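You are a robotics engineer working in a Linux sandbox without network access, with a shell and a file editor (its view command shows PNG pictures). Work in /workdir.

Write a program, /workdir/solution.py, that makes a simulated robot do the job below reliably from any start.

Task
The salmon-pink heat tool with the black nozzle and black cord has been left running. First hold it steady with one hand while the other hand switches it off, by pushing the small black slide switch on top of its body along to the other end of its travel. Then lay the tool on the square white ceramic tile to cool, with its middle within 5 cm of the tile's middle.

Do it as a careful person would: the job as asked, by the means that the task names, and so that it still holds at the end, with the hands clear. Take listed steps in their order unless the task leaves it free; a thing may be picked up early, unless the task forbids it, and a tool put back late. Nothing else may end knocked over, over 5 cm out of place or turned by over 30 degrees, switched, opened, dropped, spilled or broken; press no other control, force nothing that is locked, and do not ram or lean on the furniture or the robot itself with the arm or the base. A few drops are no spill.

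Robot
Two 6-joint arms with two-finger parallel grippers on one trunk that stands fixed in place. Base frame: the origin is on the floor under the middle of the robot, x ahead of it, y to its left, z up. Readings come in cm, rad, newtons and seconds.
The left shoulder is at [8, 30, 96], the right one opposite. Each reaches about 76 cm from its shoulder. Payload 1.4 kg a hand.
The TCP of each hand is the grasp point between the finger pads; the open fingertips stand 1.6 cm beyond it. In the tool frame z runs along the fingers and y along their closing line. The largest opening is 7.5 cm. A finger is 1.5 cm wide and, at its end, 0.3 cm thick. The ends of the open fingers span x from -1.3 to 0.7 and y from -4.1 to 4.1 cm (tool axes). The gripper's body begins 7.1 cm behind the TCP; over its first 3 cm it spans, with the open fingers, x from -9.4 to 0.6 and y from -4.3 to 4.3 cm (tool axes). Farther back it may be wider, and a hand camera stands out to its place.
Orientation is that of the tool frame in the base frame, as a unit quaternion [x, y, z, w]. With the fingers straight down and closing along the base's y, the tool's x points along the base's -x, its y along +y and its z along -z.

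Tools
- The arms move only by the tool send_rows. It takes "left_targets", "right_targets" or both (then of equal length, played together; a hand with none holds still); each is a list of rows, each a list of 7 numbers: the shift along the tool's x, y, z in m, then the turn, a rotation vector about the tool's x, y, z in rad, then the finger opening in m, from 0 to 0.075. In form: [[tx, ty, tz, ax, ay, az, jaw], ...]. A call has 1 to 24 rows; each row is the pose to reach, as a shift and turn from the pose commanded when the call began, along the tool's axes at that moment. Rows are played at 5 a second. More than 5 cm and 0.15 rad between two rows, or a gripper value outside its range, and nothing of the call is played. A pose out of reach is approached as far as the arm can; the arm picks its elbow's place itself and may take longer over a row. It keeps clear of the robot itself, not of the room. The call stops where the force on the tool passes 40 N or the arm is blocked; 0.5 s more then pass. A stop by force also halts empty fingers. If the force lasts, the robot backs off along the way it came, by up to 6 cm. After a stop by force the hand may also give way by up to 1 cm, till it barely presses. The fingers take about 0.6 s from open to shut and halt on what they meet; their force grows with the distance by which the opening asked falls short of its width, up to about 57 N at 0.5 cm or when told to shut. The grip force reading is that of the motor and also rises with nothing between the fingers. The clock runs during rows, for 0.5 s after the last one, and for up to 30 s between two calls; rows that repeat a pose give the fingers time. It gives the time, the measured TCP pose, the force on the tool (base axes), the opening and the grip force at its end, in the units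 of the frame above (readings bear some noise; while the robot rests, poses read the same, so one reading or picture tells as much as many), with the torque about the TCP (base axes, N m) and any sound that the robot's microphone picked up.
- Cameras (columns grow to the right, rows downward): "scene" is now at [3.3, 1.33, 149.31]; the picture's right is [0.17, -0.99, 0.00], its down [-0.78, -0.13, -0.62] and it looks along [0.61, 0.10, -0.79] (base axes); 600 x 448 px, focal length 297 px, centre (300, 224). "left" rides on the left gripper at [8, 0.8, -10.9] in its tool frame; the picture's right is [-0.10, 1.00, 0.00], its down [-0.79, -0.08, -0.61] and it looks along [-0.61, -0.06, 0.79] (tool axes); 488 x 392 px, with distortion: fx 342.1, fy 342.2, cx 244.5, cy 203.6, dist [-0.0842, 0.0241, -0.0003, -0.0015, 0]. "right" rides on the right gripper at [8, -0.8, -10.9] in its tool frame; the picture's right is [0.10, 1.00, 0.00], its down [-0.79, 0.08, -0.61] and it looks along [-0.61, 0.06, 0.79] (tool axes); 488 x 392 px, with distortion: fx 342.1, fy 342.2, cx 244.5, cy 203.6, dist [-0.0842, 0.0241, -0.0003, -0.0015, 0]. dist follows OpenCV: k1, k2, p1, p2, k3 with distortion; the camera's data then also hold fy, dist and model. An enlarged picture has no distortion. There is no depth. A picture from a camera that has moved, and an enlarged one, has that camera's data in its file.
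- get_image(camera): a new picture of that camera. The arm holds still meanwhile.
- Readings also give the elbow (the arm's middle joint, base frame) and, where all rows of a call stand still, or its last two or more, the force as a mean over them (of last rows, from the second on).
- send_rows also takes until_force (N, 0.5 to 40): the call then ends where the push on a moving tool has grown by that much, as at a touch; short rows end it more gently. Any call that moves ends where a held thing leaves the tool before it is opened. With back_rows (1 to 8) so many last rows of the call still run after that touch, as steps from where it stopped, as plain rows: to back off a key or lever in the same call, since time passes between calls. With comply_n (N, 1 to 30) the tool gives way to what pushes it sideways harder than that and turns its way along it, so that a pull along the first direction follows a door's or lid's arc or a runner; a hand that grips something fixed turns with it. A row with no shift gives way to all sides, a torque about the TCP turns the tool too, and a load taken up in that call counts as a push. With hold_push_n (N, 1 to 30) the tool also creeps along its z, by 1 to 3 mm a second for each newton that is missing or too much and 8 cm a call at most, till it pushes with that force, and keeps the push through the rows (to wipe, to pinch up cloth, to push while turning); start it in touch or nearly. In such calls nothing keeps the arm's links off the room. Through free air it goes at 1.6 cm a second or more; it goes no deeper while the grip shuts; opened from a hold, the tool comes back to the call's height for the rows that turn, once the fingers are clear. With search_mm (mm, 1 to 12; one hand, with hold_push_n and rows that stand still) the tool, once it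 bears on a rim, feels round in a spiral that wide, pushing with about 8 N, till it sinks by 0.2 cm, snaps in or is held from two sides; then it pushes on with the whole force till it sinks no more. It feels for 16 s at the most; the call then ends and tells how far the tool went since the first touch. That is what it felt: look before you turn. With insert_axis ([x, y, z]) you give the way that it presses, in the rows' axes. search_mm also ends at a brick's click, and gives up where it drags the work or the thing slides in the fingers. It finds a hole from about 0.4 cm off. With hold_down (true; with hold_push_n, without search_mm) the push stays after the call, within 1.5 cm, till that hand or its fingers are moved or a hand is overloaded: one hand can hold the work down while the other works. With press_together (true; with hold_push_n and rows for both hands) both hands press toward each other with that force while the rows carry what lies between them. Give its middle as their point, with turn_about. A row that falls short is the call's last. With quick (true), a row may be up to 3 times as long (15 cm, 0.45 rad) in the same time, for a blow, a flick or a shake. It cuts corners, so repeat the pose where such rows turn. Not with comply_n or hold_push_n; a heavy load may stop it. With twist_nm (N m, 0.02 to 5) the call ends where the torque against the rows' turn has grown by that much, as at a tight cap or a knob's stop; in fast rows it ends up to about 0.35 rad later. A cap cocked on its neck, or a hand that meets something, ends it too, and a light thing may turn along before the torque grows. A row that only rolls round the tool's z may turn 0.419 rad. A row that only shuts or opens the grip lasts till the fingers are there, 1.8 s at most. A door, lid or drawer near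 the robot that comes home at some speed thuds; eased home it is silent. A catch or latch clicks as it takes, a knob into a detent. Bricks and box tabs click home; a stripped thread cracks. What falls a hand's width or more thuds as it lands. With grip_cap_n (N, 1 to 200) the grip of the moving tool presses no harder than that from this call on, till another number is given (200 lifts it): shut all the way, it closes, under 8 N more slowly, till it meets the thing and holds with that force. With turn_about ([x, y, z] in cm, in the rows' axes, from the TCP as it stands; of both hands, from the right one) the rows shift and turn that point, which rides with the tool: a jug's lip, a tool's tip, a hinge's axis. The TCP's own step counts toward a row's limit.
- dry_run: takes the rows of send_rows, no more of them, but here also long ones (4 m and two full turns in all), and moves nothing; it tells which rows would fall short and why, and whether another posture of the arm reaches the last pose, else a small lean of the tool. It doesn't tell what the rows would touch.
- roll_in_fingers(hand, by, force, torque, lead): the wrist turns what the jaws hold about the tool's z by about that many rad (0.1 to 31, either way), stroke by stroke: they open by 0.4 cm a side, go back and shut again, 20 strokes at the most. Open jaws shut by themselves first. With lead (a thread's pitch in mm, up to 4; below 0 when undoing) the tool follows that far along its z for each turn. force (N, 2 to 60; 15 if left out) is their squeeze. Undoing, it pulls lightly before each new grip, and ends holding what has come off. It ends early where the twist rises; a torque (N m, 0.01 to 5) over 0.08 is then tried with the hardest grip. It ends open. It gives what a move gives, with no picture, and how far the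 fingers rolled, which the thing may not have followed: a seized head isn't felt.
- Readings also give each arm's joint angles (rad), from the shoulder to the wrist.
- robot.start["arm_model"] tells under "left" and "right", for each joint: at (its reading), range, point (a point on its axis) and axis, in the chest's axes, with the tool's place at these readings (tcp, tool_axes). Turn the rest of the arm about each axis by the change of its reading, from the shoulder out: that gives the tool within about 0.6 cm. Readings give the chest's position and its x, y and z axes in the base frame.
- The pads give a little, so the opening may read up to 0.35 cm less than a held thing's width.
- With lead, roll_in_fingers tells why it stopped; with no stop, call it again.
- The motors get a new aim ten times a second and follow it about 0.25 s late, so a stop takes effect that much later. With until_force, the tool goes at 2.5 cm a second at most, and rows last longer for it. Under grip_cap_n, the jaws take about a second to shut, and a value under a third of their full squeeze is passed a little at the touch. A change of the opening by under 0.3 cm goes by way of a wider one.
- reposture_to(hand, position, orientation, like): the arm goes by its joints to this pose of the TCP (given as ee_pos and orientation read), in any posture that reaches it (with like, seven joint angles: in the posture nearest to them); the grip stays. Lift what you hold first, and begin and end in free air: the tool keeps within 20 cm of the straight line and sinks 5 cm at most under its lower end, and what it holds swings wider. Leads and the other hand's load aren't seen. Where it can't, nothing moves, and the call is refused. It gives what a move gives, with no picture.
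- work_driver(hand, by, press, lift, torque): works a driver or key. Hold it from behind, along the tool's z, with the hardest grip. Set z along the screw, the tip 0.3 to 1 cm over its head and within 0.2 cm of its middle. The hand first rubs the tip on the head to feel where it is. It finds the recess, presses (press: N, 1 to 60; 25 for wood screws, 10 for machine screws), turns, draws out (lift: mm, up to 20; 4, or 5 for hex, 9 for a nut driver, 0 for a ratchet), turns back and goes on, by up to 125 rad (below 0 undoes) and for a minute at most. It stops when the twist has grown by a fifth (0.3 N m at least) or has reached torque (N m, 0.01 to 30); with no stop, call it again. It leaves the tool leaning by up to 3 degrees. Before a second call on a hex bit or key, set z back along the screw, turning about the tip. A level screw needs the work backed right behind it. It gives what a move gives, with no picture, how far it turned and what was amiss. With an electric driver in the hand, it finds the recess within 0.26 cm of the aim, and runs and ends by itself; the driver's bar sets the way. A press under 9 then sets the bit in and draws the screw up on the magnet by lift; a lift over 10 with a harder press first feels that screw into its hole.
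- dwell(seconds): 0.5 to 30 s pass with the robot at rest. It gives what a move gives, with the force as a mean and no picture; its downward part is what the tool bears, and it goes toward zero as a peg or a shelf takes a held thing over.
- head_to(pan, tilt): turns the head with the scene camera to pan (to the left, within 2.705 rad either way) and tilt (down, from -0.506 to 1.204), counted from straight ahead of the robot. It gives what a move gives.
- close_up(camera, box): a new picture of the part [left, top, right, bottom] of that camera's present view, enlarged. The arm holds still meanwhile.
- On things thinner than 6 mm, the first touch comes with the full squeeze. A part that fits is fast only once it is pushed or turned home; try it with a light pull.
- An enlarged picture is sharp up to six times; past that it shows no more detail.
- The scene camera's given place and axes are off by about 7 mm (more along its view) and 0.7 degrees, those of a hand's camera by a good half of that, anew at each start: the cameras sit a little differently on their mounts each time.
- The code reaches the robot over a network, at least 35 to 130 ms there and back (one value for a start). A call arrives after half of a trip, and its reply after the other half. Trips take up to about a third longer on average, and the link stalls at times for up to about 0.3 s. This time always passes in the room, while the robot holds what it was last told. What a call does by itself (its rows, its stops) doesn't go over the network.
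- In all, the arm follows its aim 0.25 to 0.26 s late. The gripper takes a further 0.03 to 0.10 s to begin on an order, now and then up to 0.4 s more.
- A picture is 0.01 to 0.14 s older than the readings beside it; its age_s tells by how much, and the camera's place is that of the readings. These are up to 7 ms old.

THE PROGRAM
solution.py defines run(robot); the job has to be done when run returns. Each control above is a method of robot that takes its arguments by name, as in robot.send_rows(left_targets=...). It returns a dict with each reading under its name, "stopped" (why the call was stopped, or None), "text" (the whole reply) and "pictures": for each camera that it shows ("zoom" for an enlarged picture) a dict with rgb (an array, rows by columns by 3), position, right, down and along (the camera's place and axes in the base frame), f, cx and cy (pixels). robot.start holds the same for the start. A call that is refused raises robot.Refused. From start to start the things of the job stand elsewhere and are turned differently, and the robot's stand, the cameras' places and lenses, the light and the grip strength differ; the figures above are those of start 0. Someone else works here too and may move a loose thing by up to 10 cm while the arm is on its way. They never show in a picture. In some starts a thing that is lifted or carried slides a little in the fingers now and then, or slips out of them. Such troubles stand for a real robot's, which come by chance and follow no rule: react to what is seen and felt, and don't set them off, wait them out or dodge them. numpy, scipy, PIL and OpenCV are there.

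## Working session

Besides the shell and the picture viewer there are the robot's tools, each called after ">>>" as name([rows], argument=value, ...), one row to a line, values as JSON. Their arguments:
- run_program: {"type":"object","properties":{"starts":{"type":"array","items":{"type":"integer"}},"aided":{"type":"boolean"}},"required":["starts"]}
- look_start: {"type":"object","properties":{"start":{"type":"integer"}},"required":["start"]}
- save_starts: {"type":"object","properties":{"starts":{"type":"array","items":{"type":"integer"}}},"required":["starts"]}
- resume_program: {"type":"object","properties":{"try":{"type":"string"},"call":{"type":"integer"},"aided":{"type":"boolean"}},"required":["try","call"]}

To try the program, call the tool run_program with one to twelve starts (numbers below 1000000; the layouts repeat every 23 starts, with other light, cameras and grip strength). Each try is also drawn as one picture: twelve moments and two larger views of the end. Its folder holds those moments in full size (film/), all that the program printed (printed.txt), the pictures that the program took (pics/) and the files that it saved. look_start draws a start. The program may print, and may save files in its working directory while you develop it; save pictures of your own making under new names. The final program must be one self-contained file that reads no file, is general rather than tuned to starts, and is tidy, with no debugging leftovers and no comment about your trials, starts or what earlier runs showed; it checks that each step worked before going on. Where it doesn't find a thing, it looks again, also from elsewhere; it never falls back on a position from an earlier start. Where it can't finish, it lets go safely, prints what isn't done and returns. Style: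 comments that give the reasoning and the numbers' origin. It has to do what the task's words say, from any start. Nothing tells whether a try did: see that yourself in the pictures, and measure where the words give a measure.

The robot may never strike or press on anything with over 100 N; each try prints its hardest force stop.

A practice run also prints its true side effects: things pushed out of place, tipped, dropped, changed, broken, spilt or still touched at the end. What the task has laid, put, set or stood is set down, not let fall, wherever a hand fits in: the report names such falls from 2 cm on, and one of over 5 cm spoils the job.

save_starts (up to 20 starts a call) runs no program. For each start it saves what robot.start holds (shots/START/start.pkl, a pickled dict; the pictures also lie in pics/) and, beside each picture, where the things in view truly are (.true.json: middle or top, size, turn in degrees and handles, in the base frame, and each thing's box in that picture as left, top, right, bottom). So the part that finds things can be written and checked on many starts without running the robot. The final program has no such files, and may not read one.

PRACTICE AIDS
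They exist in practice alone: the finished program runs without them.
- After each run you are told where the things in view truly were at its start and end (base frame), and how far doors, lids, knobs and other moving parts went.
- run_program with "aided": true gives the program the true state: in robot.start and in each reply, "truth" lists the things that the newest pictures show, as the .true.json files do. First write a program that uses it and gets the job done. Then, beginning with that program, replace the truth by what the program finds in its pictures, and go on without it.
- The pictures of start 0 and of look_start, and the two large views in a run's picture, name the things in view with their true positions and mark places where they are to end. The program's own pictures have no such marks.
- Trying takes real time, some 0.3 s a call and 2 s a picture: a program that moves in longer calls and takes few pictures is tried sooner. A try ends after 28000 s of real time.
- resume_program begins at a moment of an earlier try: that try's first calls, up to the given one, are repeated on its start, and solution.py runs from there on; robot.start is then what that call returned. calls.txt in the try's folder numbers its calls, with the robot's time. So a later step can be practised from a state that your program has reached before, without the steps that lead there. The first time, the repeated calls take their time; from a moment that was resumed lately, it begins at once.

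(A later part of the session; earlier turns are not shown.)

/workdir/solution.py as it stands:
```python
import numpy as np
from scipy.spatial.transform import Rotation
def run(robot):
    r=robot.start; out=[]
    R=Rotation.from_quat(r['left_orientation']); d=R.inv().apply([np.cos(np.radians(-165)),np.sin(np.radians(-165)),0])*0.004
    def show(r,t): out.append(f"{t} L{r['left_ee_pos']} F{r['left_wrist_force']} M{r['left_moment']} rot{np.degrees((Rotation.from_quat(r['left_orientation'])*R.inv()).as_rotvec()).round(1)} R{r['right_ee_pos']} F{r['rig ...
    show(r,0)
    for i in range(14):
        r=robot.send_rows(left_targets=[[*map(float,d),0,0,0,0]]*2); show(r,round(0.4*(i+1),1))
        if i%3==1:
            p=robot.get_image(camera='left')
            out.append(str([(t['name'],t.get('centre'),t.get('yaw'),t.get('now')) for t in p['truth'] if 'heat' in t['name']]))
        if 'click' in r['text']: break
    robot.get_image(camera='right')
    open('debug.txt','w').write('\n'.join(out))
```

```bash
cd /workdir; ls; ls src dev runs | head -100; wc -l src/*; cat dev/build.sh; cat dev/hook.py
```

```text
__pycache__
dev
pics
runs
shots
solution.py
src
src_v1
start0
dev:
base.py
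build.sh
e1.py
e2.py
e3.py
e4.py
h1.py
h2.py
h3.py
h4.py
h5.py
h6.py
h7.py
h8.py
hook.py
logs.pkl
m.png
m0.png
m1.png
m2.png
m3.png
mont.py
t1.py
t2.py
t3.py
t4.py
t5.py
t6.py
t7.py
t8.py
t9.py
tp.py
tv.py
tv2.py
tv3.py
tv4.py

runs:
003_start0
004_start17
005_start17
006_start0
006_start1
006_start10
006_start12
006_start14
006_start15
006_start16
006_start19
006_start22
006_start27
006_start6
006_start9
007_start1
007_start17
008_start0
008_start10
008_start14
008_start3
008_start4
008_start6
009_start16
010_start16
011_start0
011_start3
011_start4
012_start4

src:
a_head.py
b_vision.py
c_arm.py
d_plan.py
e_job.py
  106 src/a_head.py
  350 src/b_vision.py
  185 src/c_arm.py
  313 src/d_plan.py
  278 src/e_job.py
 1232 total
#!/bin/sh
cd /workdir
cat src/a_head.py src/b_vision.py src/c_arm.py src/d_plan.py src/e_job.py > solution.py
[ "$1" = dev ] && cat dev/hook.py >> solution.py
python3 -m py_compile solution.py && wc -l solution.py


# ======== development only
import pickle as _pk
_LOG=[]; _ST={'truth':None,'t':0}
def _f(P): return 'None' if P is None else f"({P[0,3]:.1f},{P[1,3]:.1f},{P[2,3]:.1f} y{np.degrees(heading(P)):.0f} t{np.degrees(np.arcsin(P[2,0])):.0f})"
def _tr():
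    o=''
    for t in _ST['truth'] or []:
        if t['name']=='craft heat tool': o+=f" T{t['centre']} y{t['yaw']} t{t['tilt']}"
        if t['name']=='heat tool switch': o+=f" sw{t['now']}"
    return o
def _d(*a): _LOG.append(f"{_ST['t']:.0f}s "+' '.join(map(str,a)))
class _R:
    def __init__(s,r): s.r=r; s.start=r.start; s.Refused=r.Refused; s.n=0
    def __getattr__(s,name):
        def call(**k):
            r=getattr(s.r,name)(**k); s.n+=1; _ST['t']=r.get('time_s',_ST['t'])
            if r.get('truth'): _ST['truth']=r['truth']
            if r.get('stopped') or 'heard' in r['text'] or 'reach' in r['text']: _d(s.n,name,r.get('stopped'),[l for l in r['text'].split('\n') if 'heard' in l or 'reach' in l])
            if r.get('pictures'): _d('pic',s.n,list(r['pictures']),_tr())
            return r
        return call
def _wrap(owner,name,show):
    f=owner[name] if isinstance(owner,dict) else getattr(owner,name)
    def g(*a,**k):
        try: r=f(*a,**k)
        except Setback as e:
            _d(name,'SETBACK',e); raise
        _d(name,show(a,r)); return r
    if isinstance(owner,dict): owner[name]=g
    else: setattr(owner,name,staticmethod(g) if isinstance(owner.__dict__[name],staticmethod) else g)
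_G=globals()
_wrap(_G,'locate_tool',lambda a,r:_f(r)+('' if r is None else ' mm%.3f'%mismatch(a[0],r)))
_wrap(_G,'find_switch',lambda a,r:r and (round(r[0],2),round(np.degrees(r[1]))))
_wrap(_G,'find_tile',lambda a,r:_f(r))
_wrap(_G,'mount_error',lambda a,r:None if r is None else r.round(2))
def _fg(g):
    R=g[:3,:3]; roll=np.degrees(np.arctan(R[2,1]/R[1,1])); end='C' if g[0,0]>0 else 'N'
    return f"[{end} x{g[0,3]:.0f} l{np.degrees(np.arcsin(-R[0,2]*np.sign(g[0,0]))):.0f} r{roll:.0f}]"
def _fq(q):
    b=np.arctan2(q[1,2],q[0,2]); l=np.arccos(-q[2,2]); r=turn(y=l)@turn(z=-b)@q@DOWN
    return f"<b{np.degrees(b):.0f} l{np.degrees(l):.0f} s{np.degrees(heading(r)):.0f}>"
_wrap(Planner,'choose_grasp',lambda a,r:r[0]+_fg(a[0].grasps[r[1]]))
_wrap(Planner,'choose_place',lambda a,r:(_f(r[0]),bool(r[1])))
_wrap(Planner,'choose_push',lambda a,r:_fq(r))
_wrap(Arm,'straight',lambda a,r:f"{a[0].side} at{a[0].pose[:3,3].round(1)} err{(a[0].pose-a[0].command)[:3,3].round(1)} w{a[0].width}")
for _n in('take','carry','set_down','switch_off','move_on','survey','clear_hands'): _wrap(Job,_n,lambda a,r:'ok '+_f(a[0].tool))
def _peek(arm,tag):
    if 'truth' in arm.robot.start:
        _d('peek',tag); arm.robot.close_up(camera='scene',box=[200,130,400,280])
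_fing=Arm.fingers
def _fingers(s,o):
    held=s.jaw==0 and s.width>2
    if held: _peek(s,'before open')
    _fing(s,o)
    if held: _peek(s,'after open')
Arm.fingers=_fingers
_run=run
def run(robot):
    try: _run(_R(robot))
    finally: open('debug.txt','w').write('\n'.join(_LOG)+'\n')
```

```bash
cd /workdir; cat src/a_head.py; cat src/e_job.py
```

```text
"""Switch off the heat tool and lay it on the ceramic tile.

The left hand takes the tool by the rear of its barrel and holds it down on the table at a
place that both arms reach. The right hand slides the switch back with its shut fingertips.
The left hand then carries the tool to the tile. Where the tool lies so that its rear cannot
be taken, the left hand first turns it by its middle and sets it down again.

Lengths are in cm and angles in rad unless a name says otherwise. Poses are 4 x 4 matrices.
The heat tool's frame has its origin at the tool's middle, x along its axis toward the cord
and z up.
"""
import itertools
from collections import namedtuple

import cv2
import numpy as np
from scipy.spatial.distance import cdist
from scipy.spatial.transform import Rotation

# ---------------------------------------------------------------- the things of the job

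# Outline of the heat tool as (x, radius), measured in an enlarged side view.
BODY = np.array([(-4.0, 1.95), (-3.65, 2.08), (-2.0, 2.26), (-0.15, 2.4), (7.35, 2.4),
                 (8.85, 1.95), (9.55, 0.8)])
NOZZLE = np.array([(-9.15, 1.42), (-7.55, 1.72), (-4.0, 1.87)])
RADIUS = 2.4
HALF_LENGTH = 10.7
# The switch is a block on top of the barrel. Its middle travels 0.9 cm: it runs the tool
# at the nozzle's end of the travel and stops it at the cord's end.
SWITCH_BOX = ((-0.62, 0.62), (-0.5, 0.5), (2.55, 3.05))
SWITCH_ON, SWITCH_OFF = 1.0, 1.9
TILE_SIDE, TILE_THICKNESS = 15.0, 0.7
# The table's height only sets the plane in which the head camera searches. Every grasp
# and every set-down goes by what the hand's own camera and joints measure.
TABLE_Z = 76.0
# The part of the table that the arms reach, as x and y ranges.
WORK_AREA = ((28.0, 88.0), (-35.0, 45.0))


class Setback(Exception):
    """A step did not work; the hands let go and the job is taken up from a fresh look."""


def cheapest(entries):
    """The (cost, thing) pair of least finite cost, or (infinity, None)."""
    return min([(np.inf, None), *entries], key=lambda entry: entry[0])


# ---------------------------------------------------------------- poses

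def turn(x=0.0, y=0.0, z=0.0):
    """The pose that only turns, by this rotation vector."""
    pose = np.eye(4)
    pose[:3, :3] = cv2.Rodrigues(np.array([x, y, z], float))[0]
    return pose


def shift(x=0.0, y=0.0, z=0.0):
    pose = np.eye(4)
    pose[:3, 3] = x, y, z
    return pose


def apply(pose, points):
    return np.asarray(points, float) @ pose[:3, :3].T + pose[:3, 3]


def invert(pose):
    result = np.eye(4)
    result[:3, :3] = pose[:3, :3].T
    result[:3, 3] = -pose[:3, :3].T @ pose[:3, 3]
    return result


def rotation_vector(pose):
    return Rotation.from_matrix(pose[:3, :3]).as_rotvec()


def wrap(angle):
    return (angle + np.pi) % (2 * np.pi) - np.pi


def heading(pose):
    return np.arctan2(pose[1, 0], pose[0, 0])


def lying(x, y, z, yaw):
    """The pose of the heat tool lying level."""
    return shift(x, y, z) @ turn(z=yaw)


def upright(pose):
    """The same axis and middle, rolled about the axis till z points up."""
    return shift(*pose[:3, 3]) @ turn(z=heading(pose)) @ turn(y=-np.arcsin(pose[2, 0]))


def levelled(pose, x=0.0):
    """The level pose that has the same heading and the same point at x on its axis."""
    return lying(*apply(pose, (x, 0, 0)), heading(pose)) @ shift(x=-x)


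def distance(a, b):
    """The level distance between the origins of two poses."""
    return float(np.linalg.norm(a[:2, 3] - b[:2, 3]))



# ---------------------------------------------------------------- the job

UP = np.array([0.0, 0.0, 1.0])
# The barrel is 4.5 to 4.8 cm thick where it is taken, and the pads give up to 0.35 cm.
HELD_WIDTH = (4.1, 5.2)
SWITCH_MIDWAY = (SWITCH_ON + SWITCH_OFF) / 2
# The task allows 5 cm; the rest is left for the error of measuring.
ON_TILE = 3.5


class Job:
    """Poses from the head camera are kept in the frame of the arms' readings."""

    def __init__(self, robot):
        self.robot = robot
        self.arms = {side: Arm(robot, side) for side in SHOULDERS}
        self.planner = Planner()
        self.running = True
        self.tool = self.tile = None
        self.scene = None
        self.scene_error = np.zeros(3)
        # The arm whose fingers are around the tool, its grasp, and whether it bears the tool.
        self.carrier = self.grasp = None
        self.lifted = False

    # ------------------------------------------------------------ looking with the head

    def enlarged(self, pose, radius):
        """A new, enlarged view from the head camera of what lies within `radius` of a pose."""
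        middle = pose[:3, 3]
        half = radius * self.scene.f / self.scene.local(middle)[2] * np.array([4 / 3, 1])
        size = np.array([self.scene.width, self.scene.height])
        centre = np.clip(self.scene.project(middle), half, size - half)
        box = [int(value) for value in (*centre - half, *centre + half)]
        return View(self.robot.close_up(camera="scene", box=box)["pictures"]["zoom"],
                    self.scene_error)

    def overviews(self):
        """Views of the table from ever other places, each with a way to look closer."""
        for pan, tilt in ((0.05, 0.9), (0.4, 0.8), (-0.3, 1.0)):
            self.robot.head_to(pan=pan, tilt=tilt)
            picture = self.robot.get_image(camera="scene")["pictures"]["scene"]
            self.scene = View(picture, self.scene_error)
            yield self.scene, self.enlarged
        arm = self.arms["left"]
        arm.prepare_camera()
        for x, y, yaw in ((36, 16, -0.4), (40, 2, -0.6), (40, 26, 0)):
            arm.travel(shift(x, y, TABLE_Z + 26) @ turn(z=yaw) @ turn(y=-0.25) @ DOWN)
            view = arm.view()
            yield view, lambda pose, radius, view=view: view

    def survey(self):
        """Find the tool and the tile anew."""
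        tool = tile = None
        for view, closer in self.overviews():
            for guess in search_tool(view) if tool is None else ():
                close = closer(guess, 14)
                tool = locate_tool(close, guess, 0.5)
                if tool is not None:
                    eye = close.origin
                    switch = find_switch(close, tool)
                    self.running |= switch is not None and switch[0] < SWITCH_MIDWAY - 0.15
                    break
            # The tool may hide so much of the tile that only an enlarged picture shows it.
            for guess in (find_tile(view), self.tile):
                if tile is None and guess is not None:
                    tile = find_tile(closer(guess, 18))
            if tool is not None and tile is not None:
                # The height of what the tool lies on fixes its distance better than its size.
                rest = TABLE_Z + RADIUS + TILE_THICKNESS * (distance(tool, tile) < TILE_SIDE / 2)
                ray = tool[:3, 3] - eye
                self.tool = lying(*eye + ray * (rest - eye[2]) / ray[2], heading(tool))
                self.tile = tile
                return
        raise Setback(f"the {'heat tool' if tool is None else 'tile'} is nowhere to be seen")

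    # ------------------------------------------------------------ taking and carrying

    def take(self, arm, grasp):
        """Close in on the tool by the hand's own camera, and grip it."""
        arm.prepare_camera()
        # From here the fingertips clear the switch by 2 cm and the whole barrel is in view.
        arm.travel(self.tool @ backed_off(grasp, 6.8, 4))
        tool = locate_tool(arm.view(), self.tool, 1.5)
        if tool is None or way(self.tool, tool) > 4.5:
            raise Setback("the tool is no longer where it was")
        tool = levelled(tool, grasp[0, 3])
        # Up to about 2.5 cm, the difference is the head camera's error, which the tile shares.
        if distance(tool, self.tool) < 2.5:
            error = (tool - self.tool)[:3, 3] * (1, 1, 0)
            self.scene_error += error
            self.tile = shift(*error) @ self.tile
        if strain(arm.side, [tool], [grasp]) == np.inf:
            raise Setback("the tool lies too far off for this grasp")
        # The hand's angle reads up to 6 degrees wrong, which costs 1 mm for each cm it goes
        # blind. So it looks again with the fingertips level with the barrel's top.
        self.carrier, self.grasp = arm, grasp
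        arm.straight(tool @ backed_off(grasp, 3.5, 1))
        view = arm.view()
        closer = fit_tool(view, tool, 0.8, reach=1.5, yaw_spread=0.04)
        tool = tool if closer is None else levelled(closer, grasp[0, 3])
        if mismatch(view, tool) > 0.2:
            raise Setback("the tool is no longer between the fingers")
        arm.settle(tool @ grasp)
        if np.linalg.norm((arm.pose - tool @ grasp)[:3, 3]) > 1.0:
            raise Setback("the fingers did not get down around the barrel")
        arm.fingers(0)
        self.tool = tool
        self.check_hold()

    def holds(self):
        return self.carrier.jaw == 0 and HELD_WIDTH[0] < self.carrier.width < HELD_WIDTH[1]

    def check_hold(self):
        if not self.holds():
            raise Setback(f"the fingers are {self.carrier.width} cm apart, not on the barrel")

    def carry(self, goal):
        """Lift the tool and bring it over the goal. The arm's sag changes along the way, so
        it goes in legs of about 9 cm and corrects its height after each."""
        arm, start = self.carrier, self.tool
        sag = arm.command[2, 3] - arm.pose[2, 3] if self.lifted else SAG
        self.lifted = True
        for t in np.linspace(0, 1, int(way(start, goal) / 9) + 2):
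            self.tool = between(start, goal, t)
            target = shift(z=CARRY_HEIGHT) @ self.tool @ self.grasp
            arm.straight(shift(z=sag) @ target)
            self.check_hold()
            sag = np.clip(sag + 0.7 * (target[2, 3] - arm.pose[2, 3]), 0, 2 * SAG)

    def set_down(self):
        """Lower the tool till what is beneath bears it."""
        arm = self.carrier
        goal = self.tool @ self.grasp
        # Half of the level miss goes with the sag, once the table takes the weight.
        arm.nudge((*(goal - arm.pose)[:2, 3] / 2, (goal - arm.command)[2, 3]), step=0.6)
        if not arm.touch(-UP, 4):
            raise Setback("nothing bears the tool")
        self.lifted = False
        self.tool = levelled(arm.pose @ invert(self.grasp), self.grasp[0, 3])
        self.check_hold()

    def move_on(self, number):
        """Bring the held tool to its next place, and tell whether it is to be switched off there.
        The tile is looked for before and after the carry, since someone may have moved it."""
        switching = False
        for _ in range(4):
            tile = find_tile(self.enlarged(self.tile, 22))
            if self.lifted and (tile is None or distance(tile, self.tile) < 2):
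                break
            self.tile = self.tile if tile is None else tile
            self.planner.update(self.tool, self.tile, self.running)
            place, switching = self.planner.choose_place(self.carrier.side, number)
            if place is None:
                break
            self.carry(place)
        if self.lifted:
            self.set_down()
        return switching

    def clear_hands(self):
        """Set down what is held, let go and park both hands."""
        for arm in self.arms.values():
            if arm is not self.carrier:
                arm.park()
        if self.carrier is not None:
            arm = self.carrier
            if self.lifted and arm.width > 1:
                self.set_down()
            # With the pressure taken off first, the hand stays put as the fingers open.
            arm.nudge((arm.pose - arm.command)[:3, 3])
            arm.fingers(OPEN)
            self.carrier, self.lifted = None, False
            arm.way_out = arm.command @ invert(self.grasp) @ backed_off(self.grasp, 7.5, 1)
            arm.park()

    # ------------------------------------------------------------ the switch

    def switch_off(self, number):
        """With one hand holding the tool down, slide the switch with the other."""
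        self.carrier.nudge(-1.2 * UP)
        arm = self.arms[OTHER[self.carrier.side]]
        arm.prepare_camera()
        arm.fingers(0)
        push = self.planner.choose_push(arm.side, number, self.tool)
        far = self.tool @ looking(push, FAR_LOOK)
        arm.travel(far)
        arm.way_out = far
        tool = locate_tool(arm.view(), self.tool, 1.5)
        if tool is None:
            raise Setback(f"the {arm.side} hand does not see the tool")
        tool, switch = self.look_at_switch(arm, tool, push)
        for _ in range(3):
            self.check_hold()
            if switch is None:
                raise Setback("the switch is hidden")
            clicked = self.slide_switch(arm, tool, switch, push)
            tool, switch = self.look_at_switch(arm, tool, push)
            if clicked if switch is None else switch[0] > SWITCH_MIDWAY + 0.1:
                self.running = False
                arm.park()
                return
        raise Setback("the switch did not move")

    @staticmethod
    def look_at_switch(arm, tool, push):
        arm.straight(levelled(tool) @ looking(push, NEAR_LOOK))
        view = arm.view()
        tool = locate_tool(view, tool, 0.8)
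        if tool is None:
            raise Setback(f"the {arm.side} hand lost sight of the tool")
        return tool, find_switch(view, tool)

    @staticmethod
    def slide_switch(arm, tool, switch, push):
        """Set the fingertips on the barrel before the switch and slide them toward the cord.
        Riding on the barrel, they cannot pass over the switch, which is only 0.6 cm high."""
        place, roll = switch
        frame = levelled(tool, place) @ turn(x=roll)
        along, across, outward = frame[:3, :3].T

        def tip(pose):
            return (invert(frame) @ pose @ invert(push))[:3, 3] + (lead(push), 0, 0)

        start = place + SWITCH_BOX[0][0] - 1.1 - lead(push)
        arm.settle(frame @ shift(start, 0, RADIUS + 1.4) @ turn(x=-roll) @ push)
        # The first 2 cm take up the joints' friction, which would pass for a touch.
        arm.nudge(-2 * outward, step=0.5)
        arm.clicked = False
        if arm.touch(-outward, 2.5):
            for _ in range(14):
                x, y, _ = tip(arm.pose)
                # A hand that trails its command by 2 cm pushes with some 10 N: the end stop.
                if arm.clicked or x > SWITCH_OFF + 0.5 or tip(arm.command)[0] - x > 2:
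                    break
                arm.nudge(0.4 * along - np.clip(0.6 * y, -0.3, 0.3) * across)
            arm.nudge(0.3 * along)
        # More up than back, or fingertips that lie on the switch might drag it along.
        arm.nudge((arm.pose - arm.command)[:3, 3] + 2 * outward - 0.8 * along)
        return arm.clicked

    # ------------------------------------------------------------ one round

    def advance(self):
        """Look at the table and do what one grasp can do. Tell whether all was done already."""
        self.survey()
        if not self.running and distance(self.tool, self.tile) < ON_TILE:
            return True
        self.planner.update(self.tool, self.tile, self.running)
        side, number = self.planner.choose_grasp()
        print(f"The {side} hand takes the tool.")
        self.take(self.arms[side], self.planner.grasps[number])
        if self.move_on(number):
            self.switch_off(number)
            print("The tool is switched off.")
            self.move_on(number)
        return False


def run(robot):
    job = Job(robot)
    # Three rounds do the job: bring the tool within reach, switch it off and lay it down,
    # check. The others are for setbacks.
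    for _ in range(12):
        try:
            job.clear_hands()
            if job.advance():
                print("Done: the heat tool is off and lies on the tile.")
                return
        except (Setback, robot.Refused) as trouble:
            print(f"Setback: {trouble}.")
    try:
        job.clear_hands()
    except (Setback, robot.Refused) as trouble:
        print(f"The hands are not clear: {trouble}.")
    print("Not done: the heat tool is " + ("still running." if job.running else
                                           "off, but was not seen lying on the tile."))
```

```bash
cd /workdir; cat src/b_vision.py
```

```text
# ---------------------------------------------------------------- seeing

class View:
    """A picture with its camera. `offset` moves the camera to where it truly sits."""

    def __init__(self, picture, offset=(0.0, 0.0, 0.0)):
        self.origin = np.asarray(picture["position"], float) + offset
        self.axes = np.array([picture[key] for key in ("right", "down", "along")], float)
        self.f = picture["f"]
        self.matrix = np.array([[self.f, 0, picture["cx"]],
                                [0, picture.get("fy", self.f), picture["cy"]], [0, 0, 1]], float)
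        self.dist = np.asarray(picture.get("dist", np.zeros(5)), float)
        rgb = cv2.GaussianBlur(picture["rgb"].astype(np.float32), (0, 0), 0.7)
        red, green, blue = cv2.split(rgb + 2)
        self.height, self.width = red.shape
        self.value = rgb.max(axis=2)
        # Colour ratios stay the same in light and shade. The log of red over green is 0.5 to
        # 0.7 on the tool's body and under 0.2 on the table. Wood and orange have less blue.
        self.redness = np.log(red / green)
        blueness = np.log(blue / green)
        self.salmon = ((self.redness > 0.36) & (self.redness < 0.95) & (blueness > -0.3)
                       & (blueness < 0.08) & (red > 30)).astype(np.float32)
        self.red_excess = red - green
        self.table_value = float(np.percentile(self.value, 80))
        self.black = ((self.value < 0.45 * self.table_value)
                      & (self.redness < 0.3)).astype(np.float32)

    def local(self, points):
        return (np.asarray(points, float) - self.origin) @ self.axes.T

    def project(self, points):
        local = self.local(points)
        depth = np.maximum(local[..., 2], 1.0)
        # The lens's formula folds back far outside the picture, hence the clip.
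        x, y = (np.clip(local[..., i] / depth, -1.6, 1.6) if self.dist.any()
                else local[..., i] / depth for i in (0, 1))
        k1, k2, p1, p2, _ = self.dist
        r2 = x * x + y * y
        gain = 1 + k1 * r2 + k2 * r2 * r2
        x, y = (x * gain + 2 * p1 * x * y + p2 * (r2 + 2 * x * x),
                y * gain + 2 * p2 * x * y + p1 * (r2 + 2 * y * y))
        return np.stack([x, y], -1) * np.diag(self.matrix)[:2] + self.matrix[:2, 2]

    def rays(self, pixels):
        pixels = np.asarray(pixels, float).reshape(-1, 1, 2)
        flat = cv2.undistortPoints(pixels, self.matrix, self.dist)[:, 0]
        return np.column_stack([flat, np.ones(len(flat))]) @ self.axes

    def shows(self, pixels, border=2):
        return ((pixels > border) & (pixels < (self.width - 1 - border,
                                               self.height - 1 - border))).all(axis=-1)

    @staticmethod
    def sample(channel, pixels):
        return cv2.remap(channel, pixels.astype(np.float32), None, cv2.INTER_LINEAR,
                         borderMode=cv2.BORDER_REPLICATE)

    def from_above(self, channels, xs, ys, z):
        """The channels laid onto the level plane at z (rows along x), and where it is seen."""
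        grid = np.stack(np.broadcast_arrays(xs[:, None], ys[None, :], z), -1)
        pixels = self.project(grid)
        return [self.sample(channel, pixels) for channel in channels], self.shows(pixels)


def search_tool(view):
    """Rough poses of the lying tool, best first: a salmon bar with a black end, and no
    salmon around it. That tells it from the red cards and the paint stain."""
    cell = 0.5
    xs, ys = (np.arange(low, high, cell) for low, high in WORK_AREA)
    z = TABLE_Z + RADIUS
    (salmon, black), seen = view.from_above([view.salmon, view.black], xs, ys, z)
    salmon, black = salmon * seen, black * seen
    dx, dy = np.mgrid[-28:29, -28:29] * cell
    yaws = np.radians(np.arange(0, 360, 10))
    scores = []
    for yaw in yaws:
        along = dx * np.cos(yaw) + dy * np.sin(yaw)
        across = np.abs(dy * np.cos(yaw) - dx * np.sin(yaw))
        body = (along > -3.8) & (along < 9) & (across < 2)
        nozzle = (along > -8.8) & (along < -4.5) & (across < 1.4)
        around = (np.abs(along - 2.8) < 10) & (across < 5) & ((across > 3.4) | (along > 10.8)
                                                              | (along < -5.2))
        scores.append(cv2.filter2D(salmon, -1, body / body.sum() - around / around.sum())
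                      + 0.3 * cv2.filter2D(black, -1, nozzle / nozzle.sum()))
    scores = np.array(scores)
    poses = []
    while len(poses) < 3 and scores.max() > 0.55:
        k, i, j = np.unravel_index(scores.argmax(), scores.shape)
        poses.append(lying(xs[i], ys[j], z, yaws[k]))
        # The same place may come once more, with the tool the other way round.
        alike = np.abs(wrap(yaws - yaws[k])) < 2
        scores[alike, max(i - 16, 0):i + 16, max(j - 16, 0):j + 16] = 0
    return poses


def rings(profile, count=72):
    """Points on the rings of a body of revolution."""
    angles = np.linspace(0, 2 * np.pi, count, endpoint=False)
    return np.array([(x, r * np.cos(a), r * np.sin(a)) for x, r in profile for a in angles])


BODY_RINGS, NOZZLE_RINGS = rings(BODY), rings(NOZZLE)


def silhouette(view, pose, points):
    """Points about 0.25 cm apart on the outline of a convex part, each with its neighbour,
    in the tool's frame and in an order that keeps the part on one side."""
    local = view.local(apply(pose, points))
    flat = (local[:, :2] / np.maximum(local[:, 2:], 1.0)).astype(np.float32)
    hull = points[cv2.convexHull(flat * 1000, returnPoints=False)[:, 0]]
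    chain = []
    for a, b in zip(hull, np.roll(hull, -1, axis=0)):
        chain.extend(np.linspace(a, b, int(np.linalg.norm(b - a) / 0.25) + 1, endpoint=False))
    return np.array(chain), np.roll(chain, -1, axis=0)


SIDE, BORDER, NOZZLE_SIDE, UNDERSIDE = range(4)


def expected_edges(view, pose):
    """Where the picture should show edges: points in the tool's frame, their outward
    normals in the picture and their kind."""
    eye = apply(invert(pose), view.origin)
    body, body_next = silhouette(view, pose, BODY_RINGS)
    nozzle, nozzle_next = silhouette(view, pose, NOZZLE_RINGS)
    side = body[:, 0] > BODY[0, 0] + 0.01
    # The nozzle's underside melts into its shadow.
    free = ((nozzle[:, 0] > NOZZLE[0, 0] + 0.01) & (nozzle[:, 0] < NOZZLE[-1, 0] - 0.8)
            & (nozzle[:, 2] > -0.7))
    # The near half of the ring where salmon meets black fixes the place along the axis.
    angles = np.arctan2(eye[2], eye[1]) + np.linspace(-0.9, 0.9, 25)
    ring = np.column_stack([np.full(25, BODY[0, 0]), BODY[0, 1] * np.cos(angles),
                            BODY[0, 1] * np.sin(angles)])
    # From behind, at under 14 degrees to the axis, the barrel's bulge hides that ring.
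    ring_seen = np.full(24, np.hypot(*eye[1:]) - RADIUS > 0.25 * (eye[0] - BODY[0, 0]))
    points = np.vstack([body[side], ring[:-1][ring_seen], nozzle[free]])
    following = np.vstack([body_next[side], ring[1:][ring_seen], nozzle_next[free]])
    kinds = np.repeat([SIDE, BORDER, NOZZLE_SIDE], [side.sum(), ring_seen.sum(), free.sum()])
    inner = np.array([(3.0, 0, 0), (3.0, 0, 0), (-6.0, 0, 0)])[kinds]
    kinds[(kinds == SIDE) & (points[:, 2] < -0.9)] = UNDERSIDE
    pixels = view.project(apply(pose, points))
    tangents = view.project(apply(pose, following)) - pixels
    normals = tangents[:, ::-1] * (1, -1) / (np.linalg.norm(tangents, axis=1)[:, None] + 1e-9)
    normals *= np.sign(np.sum(normals * (pixels - view.project(apply(pose, inner))), 1))[:, None]
    return points, normals, kinds


def find_edges(view, pixels, normals, kinds, reach):
    """For each expected edge, how many pixels along its normal the picture shows it, and
    whether it shows it at all within `reach` pixels."""
    span, depth = int(reach) + 2, 4
    steps = np.arange(-span - depth, span + depth + 1)
    lines = pixels[:, None] + steps[None, :, None] * normals[:, None]
    excess, value, salmon = (view.sample(channel, lines)
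                             for channel in (view.red_excess, view.value, view.salmon))

    def both_sides(profile, near, far):
        columns = np.arange(depth, len(steps) - depth)
        return [np.mean([profile[:, columns + sign * k] for k in range(near, far + 1)], axis=0)
                for sign in (-1, 1)]

    excess_in, excess_out = both_sides(excess, 1, 2)
    sharp_in, sharp_out = both_sides(value, 1, 2)
    value_in, value_out = both_sides(value, 3, 4)
    salmon_in, salmon_out = both_sides(salmon, 2, 4)
    black_out = value_out < 0.55 * value_in
    leaves_salmon = (salmon_in > 0.6) & (salmon_out < 0.4)
    kind = kinds[:, None]
    # Black beside the barrel is a finger or the cord, which may hide the true outline.
    # Under the barrel it is just its shadow.
    fits = np.where(kind == NOZZLE_SIDE, (value_in < 0.6 * value_out) & (salmon_in < 0.4)
                    & (salmon_out < 0.4),
                    leaves_salmon & ((black_out == (kind == BORDER)) | (kind == UNDERSIDE)))
    fits &= view.shows(lines[:, depth:-depth], depth)
    strength = np.where(kind == NOZZLE_SIDE, sharp_out - sharp_in, excess_in - excess_out)
    peak = np.zeros_like(fits)
    peak[:, 1:-1] = (strength[:, 1:-1] >= strength[:, :-2]) & (strength[:, 1:-1] > strength[:, 2:])
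    offsets = steps[depth:-depth]
    merit = fits * peak * strength * np.exp(-0.5 * (offsets / reach) ** 2)
    best = np.clip(merit.argmax(axis=1), 1, len(offsets) - 2)
    rows = np.arange(len(best))
    left, middle, right = (strength[rows, best + k] for k in (-1, 0, 1))
    fraction = 0.5 * (right - left) / np.maximum(2 * middle - left - right, 1e-6)
    return offsets[best] + np.clip(fraction, -0.5, 0.5), merit.max(axis=1) > 3


def fit_tool(view, guess, height_spread, reach=2.5, yaw_spread=0.2):
    """The tool's pose, fitted to its outline from a guess up to `reach` cm off, or None.
    The known thickness gives the distance; the guess only settles what the picture leaves
    open, as when the tool is seen end-on."""
    def moved(change):
        return shift(*change[:3]) @ guess @ turn(0, change[3], change[4])

    spread = np.array([3.0, 3.0, height_spread, 0.07, yaw_spread])
    change = np.zeros(5)
    for search in [s for s in (2.5, 2.5, 1.5, 1.5, 0.8, 0.8, 0.4, 0.4, 0.25, 0.25) if s <= reach]:
        points, normals, kinds = expected_edges(view, moved(change))
        world = apply(moved(change), points)
        pixels = view.project(world)
        size = np.maximum(view.local(world)[:, 2], 1.0) / view.f
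        found, valid = find_edges(view, pixels, normals, kinds, max(search / np.median(size), 3))
        if valid.sum() < 20:
            return None
        slopes = np.column_stack([
            np.sum((view.project(apply(moved(change + 1e-3 * unit), points)) - pixels)
                   * normals, axis=1) * size / 1e-3 for unit in np.eye(5)])
        error, step = found * size, np.zeros(5)
        for _ in range(6):
            weights = valid / (1 + ((error - slopes @ step) / (0.25 * search)) ** 2) ** 2
            # Neighbouring points err alike, so each counts as if it were good to 0.2 cm only.
            weighted = slopes.T * weights / 0.2 ** 2
            step = np.linalg.solve(weighted @ slopes + np.diag(spread ** -2),
                                   weighted @ error - change / spread ** 2)
        change += step
    agree = valid & (np.abs(error - slopes @ step) < np.maximum(0.1, size))
    hidden = view.sample(view.black, (pixels - 0.3 / size[:, None] * normals)[None])[0] > 0.5
    in_sight = view.shows(pixels) & (kinds != NOZZLE_SIDE) & ~hidden
    if np.sum(agree & in_sight) < max(25, 0.35 * in_sight.sum()):
        return None
    return upright(moved(change))


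def barrel_mask(view, pose):
    mask = np.zeros(view.value.shape, np.uint8)
    outline = cv2.convexHull(np.round(view.project(apply(pose, BODY_RINGS))).astype(np.int32))
    return cv2.fillConvexPoly(mask, outline, 1) > 0


def mismatch(view, pose):
    """How ill the barrel at this pose covers the salmon patch, from 0 up: table that shows
    within it plus salmon that runs on beyond it. Dark fingers may hide any part."""
    barrel, salmon = barrel_mask(view, pose), view.salmon > 0
    if np.sum(barrel & salmon) < 0.25 * barrel.sum() + 20:
        return 1.0
    bare = barrel & (view.redness < 0.25) & (view.value > 0.55 * view.table_value)
    longer = barrel_mask(view, pose @ shift(x=-4)) | barrel_mask(view, pose @ shift(x=4))
    return float(bare.sum() + np.sum(salmon & longer & ~barrel)) / barrel.sum()


def locate_tool(view, guess, height_spread):
    """The tool's pose from a guess up to about 4 cm off, or None. The barrel's sides also fit
    when it is shifted along its axis, so several fits are made and the best cover wins."""
    fits = [fit_tool(view, guess @ shift(along, across), height_spread)
            for along, across in itertools.product((0, -2.5, 2.5), (0, -2.5, 2.5))]
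    ranked = [(mismatch(view, pose), pose) for pose in fits if pose is not None]
    # True fits leave under 0.05; a fit that is 2 cm off leaves 0.1 to 0.2.
    return cheapest(entry for entry in ranked if entry[0] < 0.1)[1]


def find_switch(view, pose):
    """The switch's place along the axis and its roll from the top, or None if it is hidden.
    A block is tried at each place; black on the salmon speaks for it, anything light against."""
    on_body = barrel_mask(view, pose)
    paint = on_body & (view.salmon > 0)
    if paint.sum() < 50:
        return None
    black = ((view.red_excess < 0.5 * np.median(view.red_excess[paint]))
             & (view.value < 0.8 * np.median(view.value[paint])))
    evidence = np.where(black, np.where(on_body, 1.0, 0.4), -1.0)
    block = np.array(list(itertools.product(*SWITCH_BOX)))

    def match(x, roll):
        corners = view.project(apply(pose @ turn(x=roll), block + (x, 0, 0)))
        if not view.shows(corners, 1).all():
            return -np.inf, 0.0
        low, high = np.floor(corners.min(axis=0)).astype(int), corners.max(axis=0).astype(int) + 2
        mask = np.zeros((high - low)[::-1], np.uint8)
        cv2.fillConvexPoly(mask, cv2.convexHull(((corners - low) * 16).astype(np.int32)), 1,
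                           shift=4)
        patch = evidence[low[1]:high[1], low[0]:high[0]][mask > 0]
        return patch.mean(), np.mean(patch > 0)

    # Only the side that faces the camera is searched: the black foot lies opposite the switch.
    eye = apply(invert(pose), view.origin)
    rolls = np.arctan2(-eye[1], eye[2]) + np.arange(-1.3, 1.31, 0.07)
    places = np.arange(SWITCH_ON - 0.6, SWITCH_OFF + 0.7, 0.2)
    x, roll = max(itertools.product(places, rolls), key=lambda p: match(*p)[0])
    fine = itertools.product(x + np.arange(-0.24, 0.25, 0.04), roll + np.arange(-0.1, 0.11, 0.02))
    x, roll = max(fine, key=lambda p: match(*p)[0])
    score, share = match(x, roll)
    return (float(x), float(roll)) if score > 0.25 and share > 0.7 else None


def find_tile(view):
    """The tile's pose (its top's middle) or None. White on white, it shows by being about
    5 % less red than the table and by the dark line around it. Each side is judged by itself,
    so that the arm, the tool or the table's edge may spoil one of them."""
    cell = 0.25
    middle = np.mean(WORK_AREA, axis=1)
    offsets = np.arange(-180, 181) * cell
    z = TABLE_Z + TILE_THICKNESS
    (redness, light), seen = view.from_above([view.redness, np.log(view.value + 2)],
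                                             middle[0] + offsets, middle[1] + offsets, z)
    white = seen & (light > np.log(0.4 * view.table_value)) & (redness < 0.3)
    layers = np.dstack([redness, light, white]).astype(np.float32)
    half, length = int(TILE_SIDE / 2 / cell), int((TILE_SIDE - 1.5) / cell) | 1
    best = (0.0, None)
    for degrees in range(0, 90, 3):
        spin = cv2.getRotationMatrix2D((180, 180), degrees, 1)
        redness, light, white = cv2.split(cv2.warpAffine(layers, spin, (361, 361)))
        sides = []
        for axis, sign in itertools.product((0, 1), (1, -1)):
            def at(image, cm):
                return np.roll(image, -sign * round(cm / cell), axis)

            usable = (at(white, -0.5) > 0.9) & (at(white, -1.5) > 0.9)
            tint = (at(redness, 1) + at(redness, 1.5) - at(redness, -0.5) - at(redness, -1)) / 2
            tint = np.clip(tint / 0.05, -1, 1) * (at(white, 1.25) > 0.9)
            line = np.clip((at(light, -0.5) - np.minimum(at(light, 0.25), at(light, 0.5))) / 0.1,
                           -1, 1) * (at(white, 0.5) > 0.9)
            edge = cv2.blur(usable * (0.6 * tint + 0.4 * line), (length, 1) if axis == 0
                            else (1, length))
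            sides.append(np.roll(edge, -sign * half, axis))
        score = np.mean(np.sort(sides, axis=0) * np.array([1, 1.5, 1, 0.5])[:, None, None], axis=0)
        row, column = np.unravel_index(score.argmax(), score.shape)
        if score[row, column] > best[0]:
            column_0, row_0 = cv2.invertAffineTransform(spin) @ (column, row, 1)
            place = middle + (np.array([row_0, column_0]) - 180) * cell
            best = (score[row, column], lying(*place, z, -np.radians(degrees)))
    return best[1] if best[0] > 0.3 else None


# The corner of each open fingertip that is outermost in the hand's picture, in the hand's
# frame: from the gripper's given measures, rounded off by a millimetre.
FINGERTIPS = np.array([(0.65, -3.9, 1.5), (0.65, 3.9, 1.5)])


def mount_error(view, hand):
    """How far the hand's camera sits from its given place, in the hand's frame, or None.
    The two open fingertips are a known length apart, which fixes all three directions."""
    tips = []
    for column, row in view.project(apply(hand, FINGERTIPS)).astype(int):
        left, top = column - 40, row - 40
        window = view.value[top:top + 90, left:left + 80]
        finger, ground = np.percentile(window[-12:], 10), np.median(window[:40])
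        if ground < 2 * finger:
            return None
        _, labels = cv2.connectedComponents((window < 0.55 * finger + 0.45 * ground)
                                            .astype(np.uint8))
        rows, columns = np.nonzero(labels == 1 + np.bincount(labels[-1])[1:].argmax())
        tips.append((left + columns[rows < rows.min() + 4].mean(), top + rows.min()))
    first, second = view.rays(tips) @ hand[:3, :3]
    span = FINGERTIPS[1] - FINGERTIPS[0]
    ranges = np.linalg.lstsq(np.column_stack([-first, second]), span, rcond=None)[0]
    misfit = np.linalg.norm(ranges[1] * second - ranges[0] * first - span)
    camera = FINGERTIPS.mean(axis=0) - (ranges[0] * first + ranges[1] * second) / 2
    error = camera - apply(invert(hand), view.origin)
    return error if misfit < 0.15 and np.linalg.norm(error) < 2.2 else None
```

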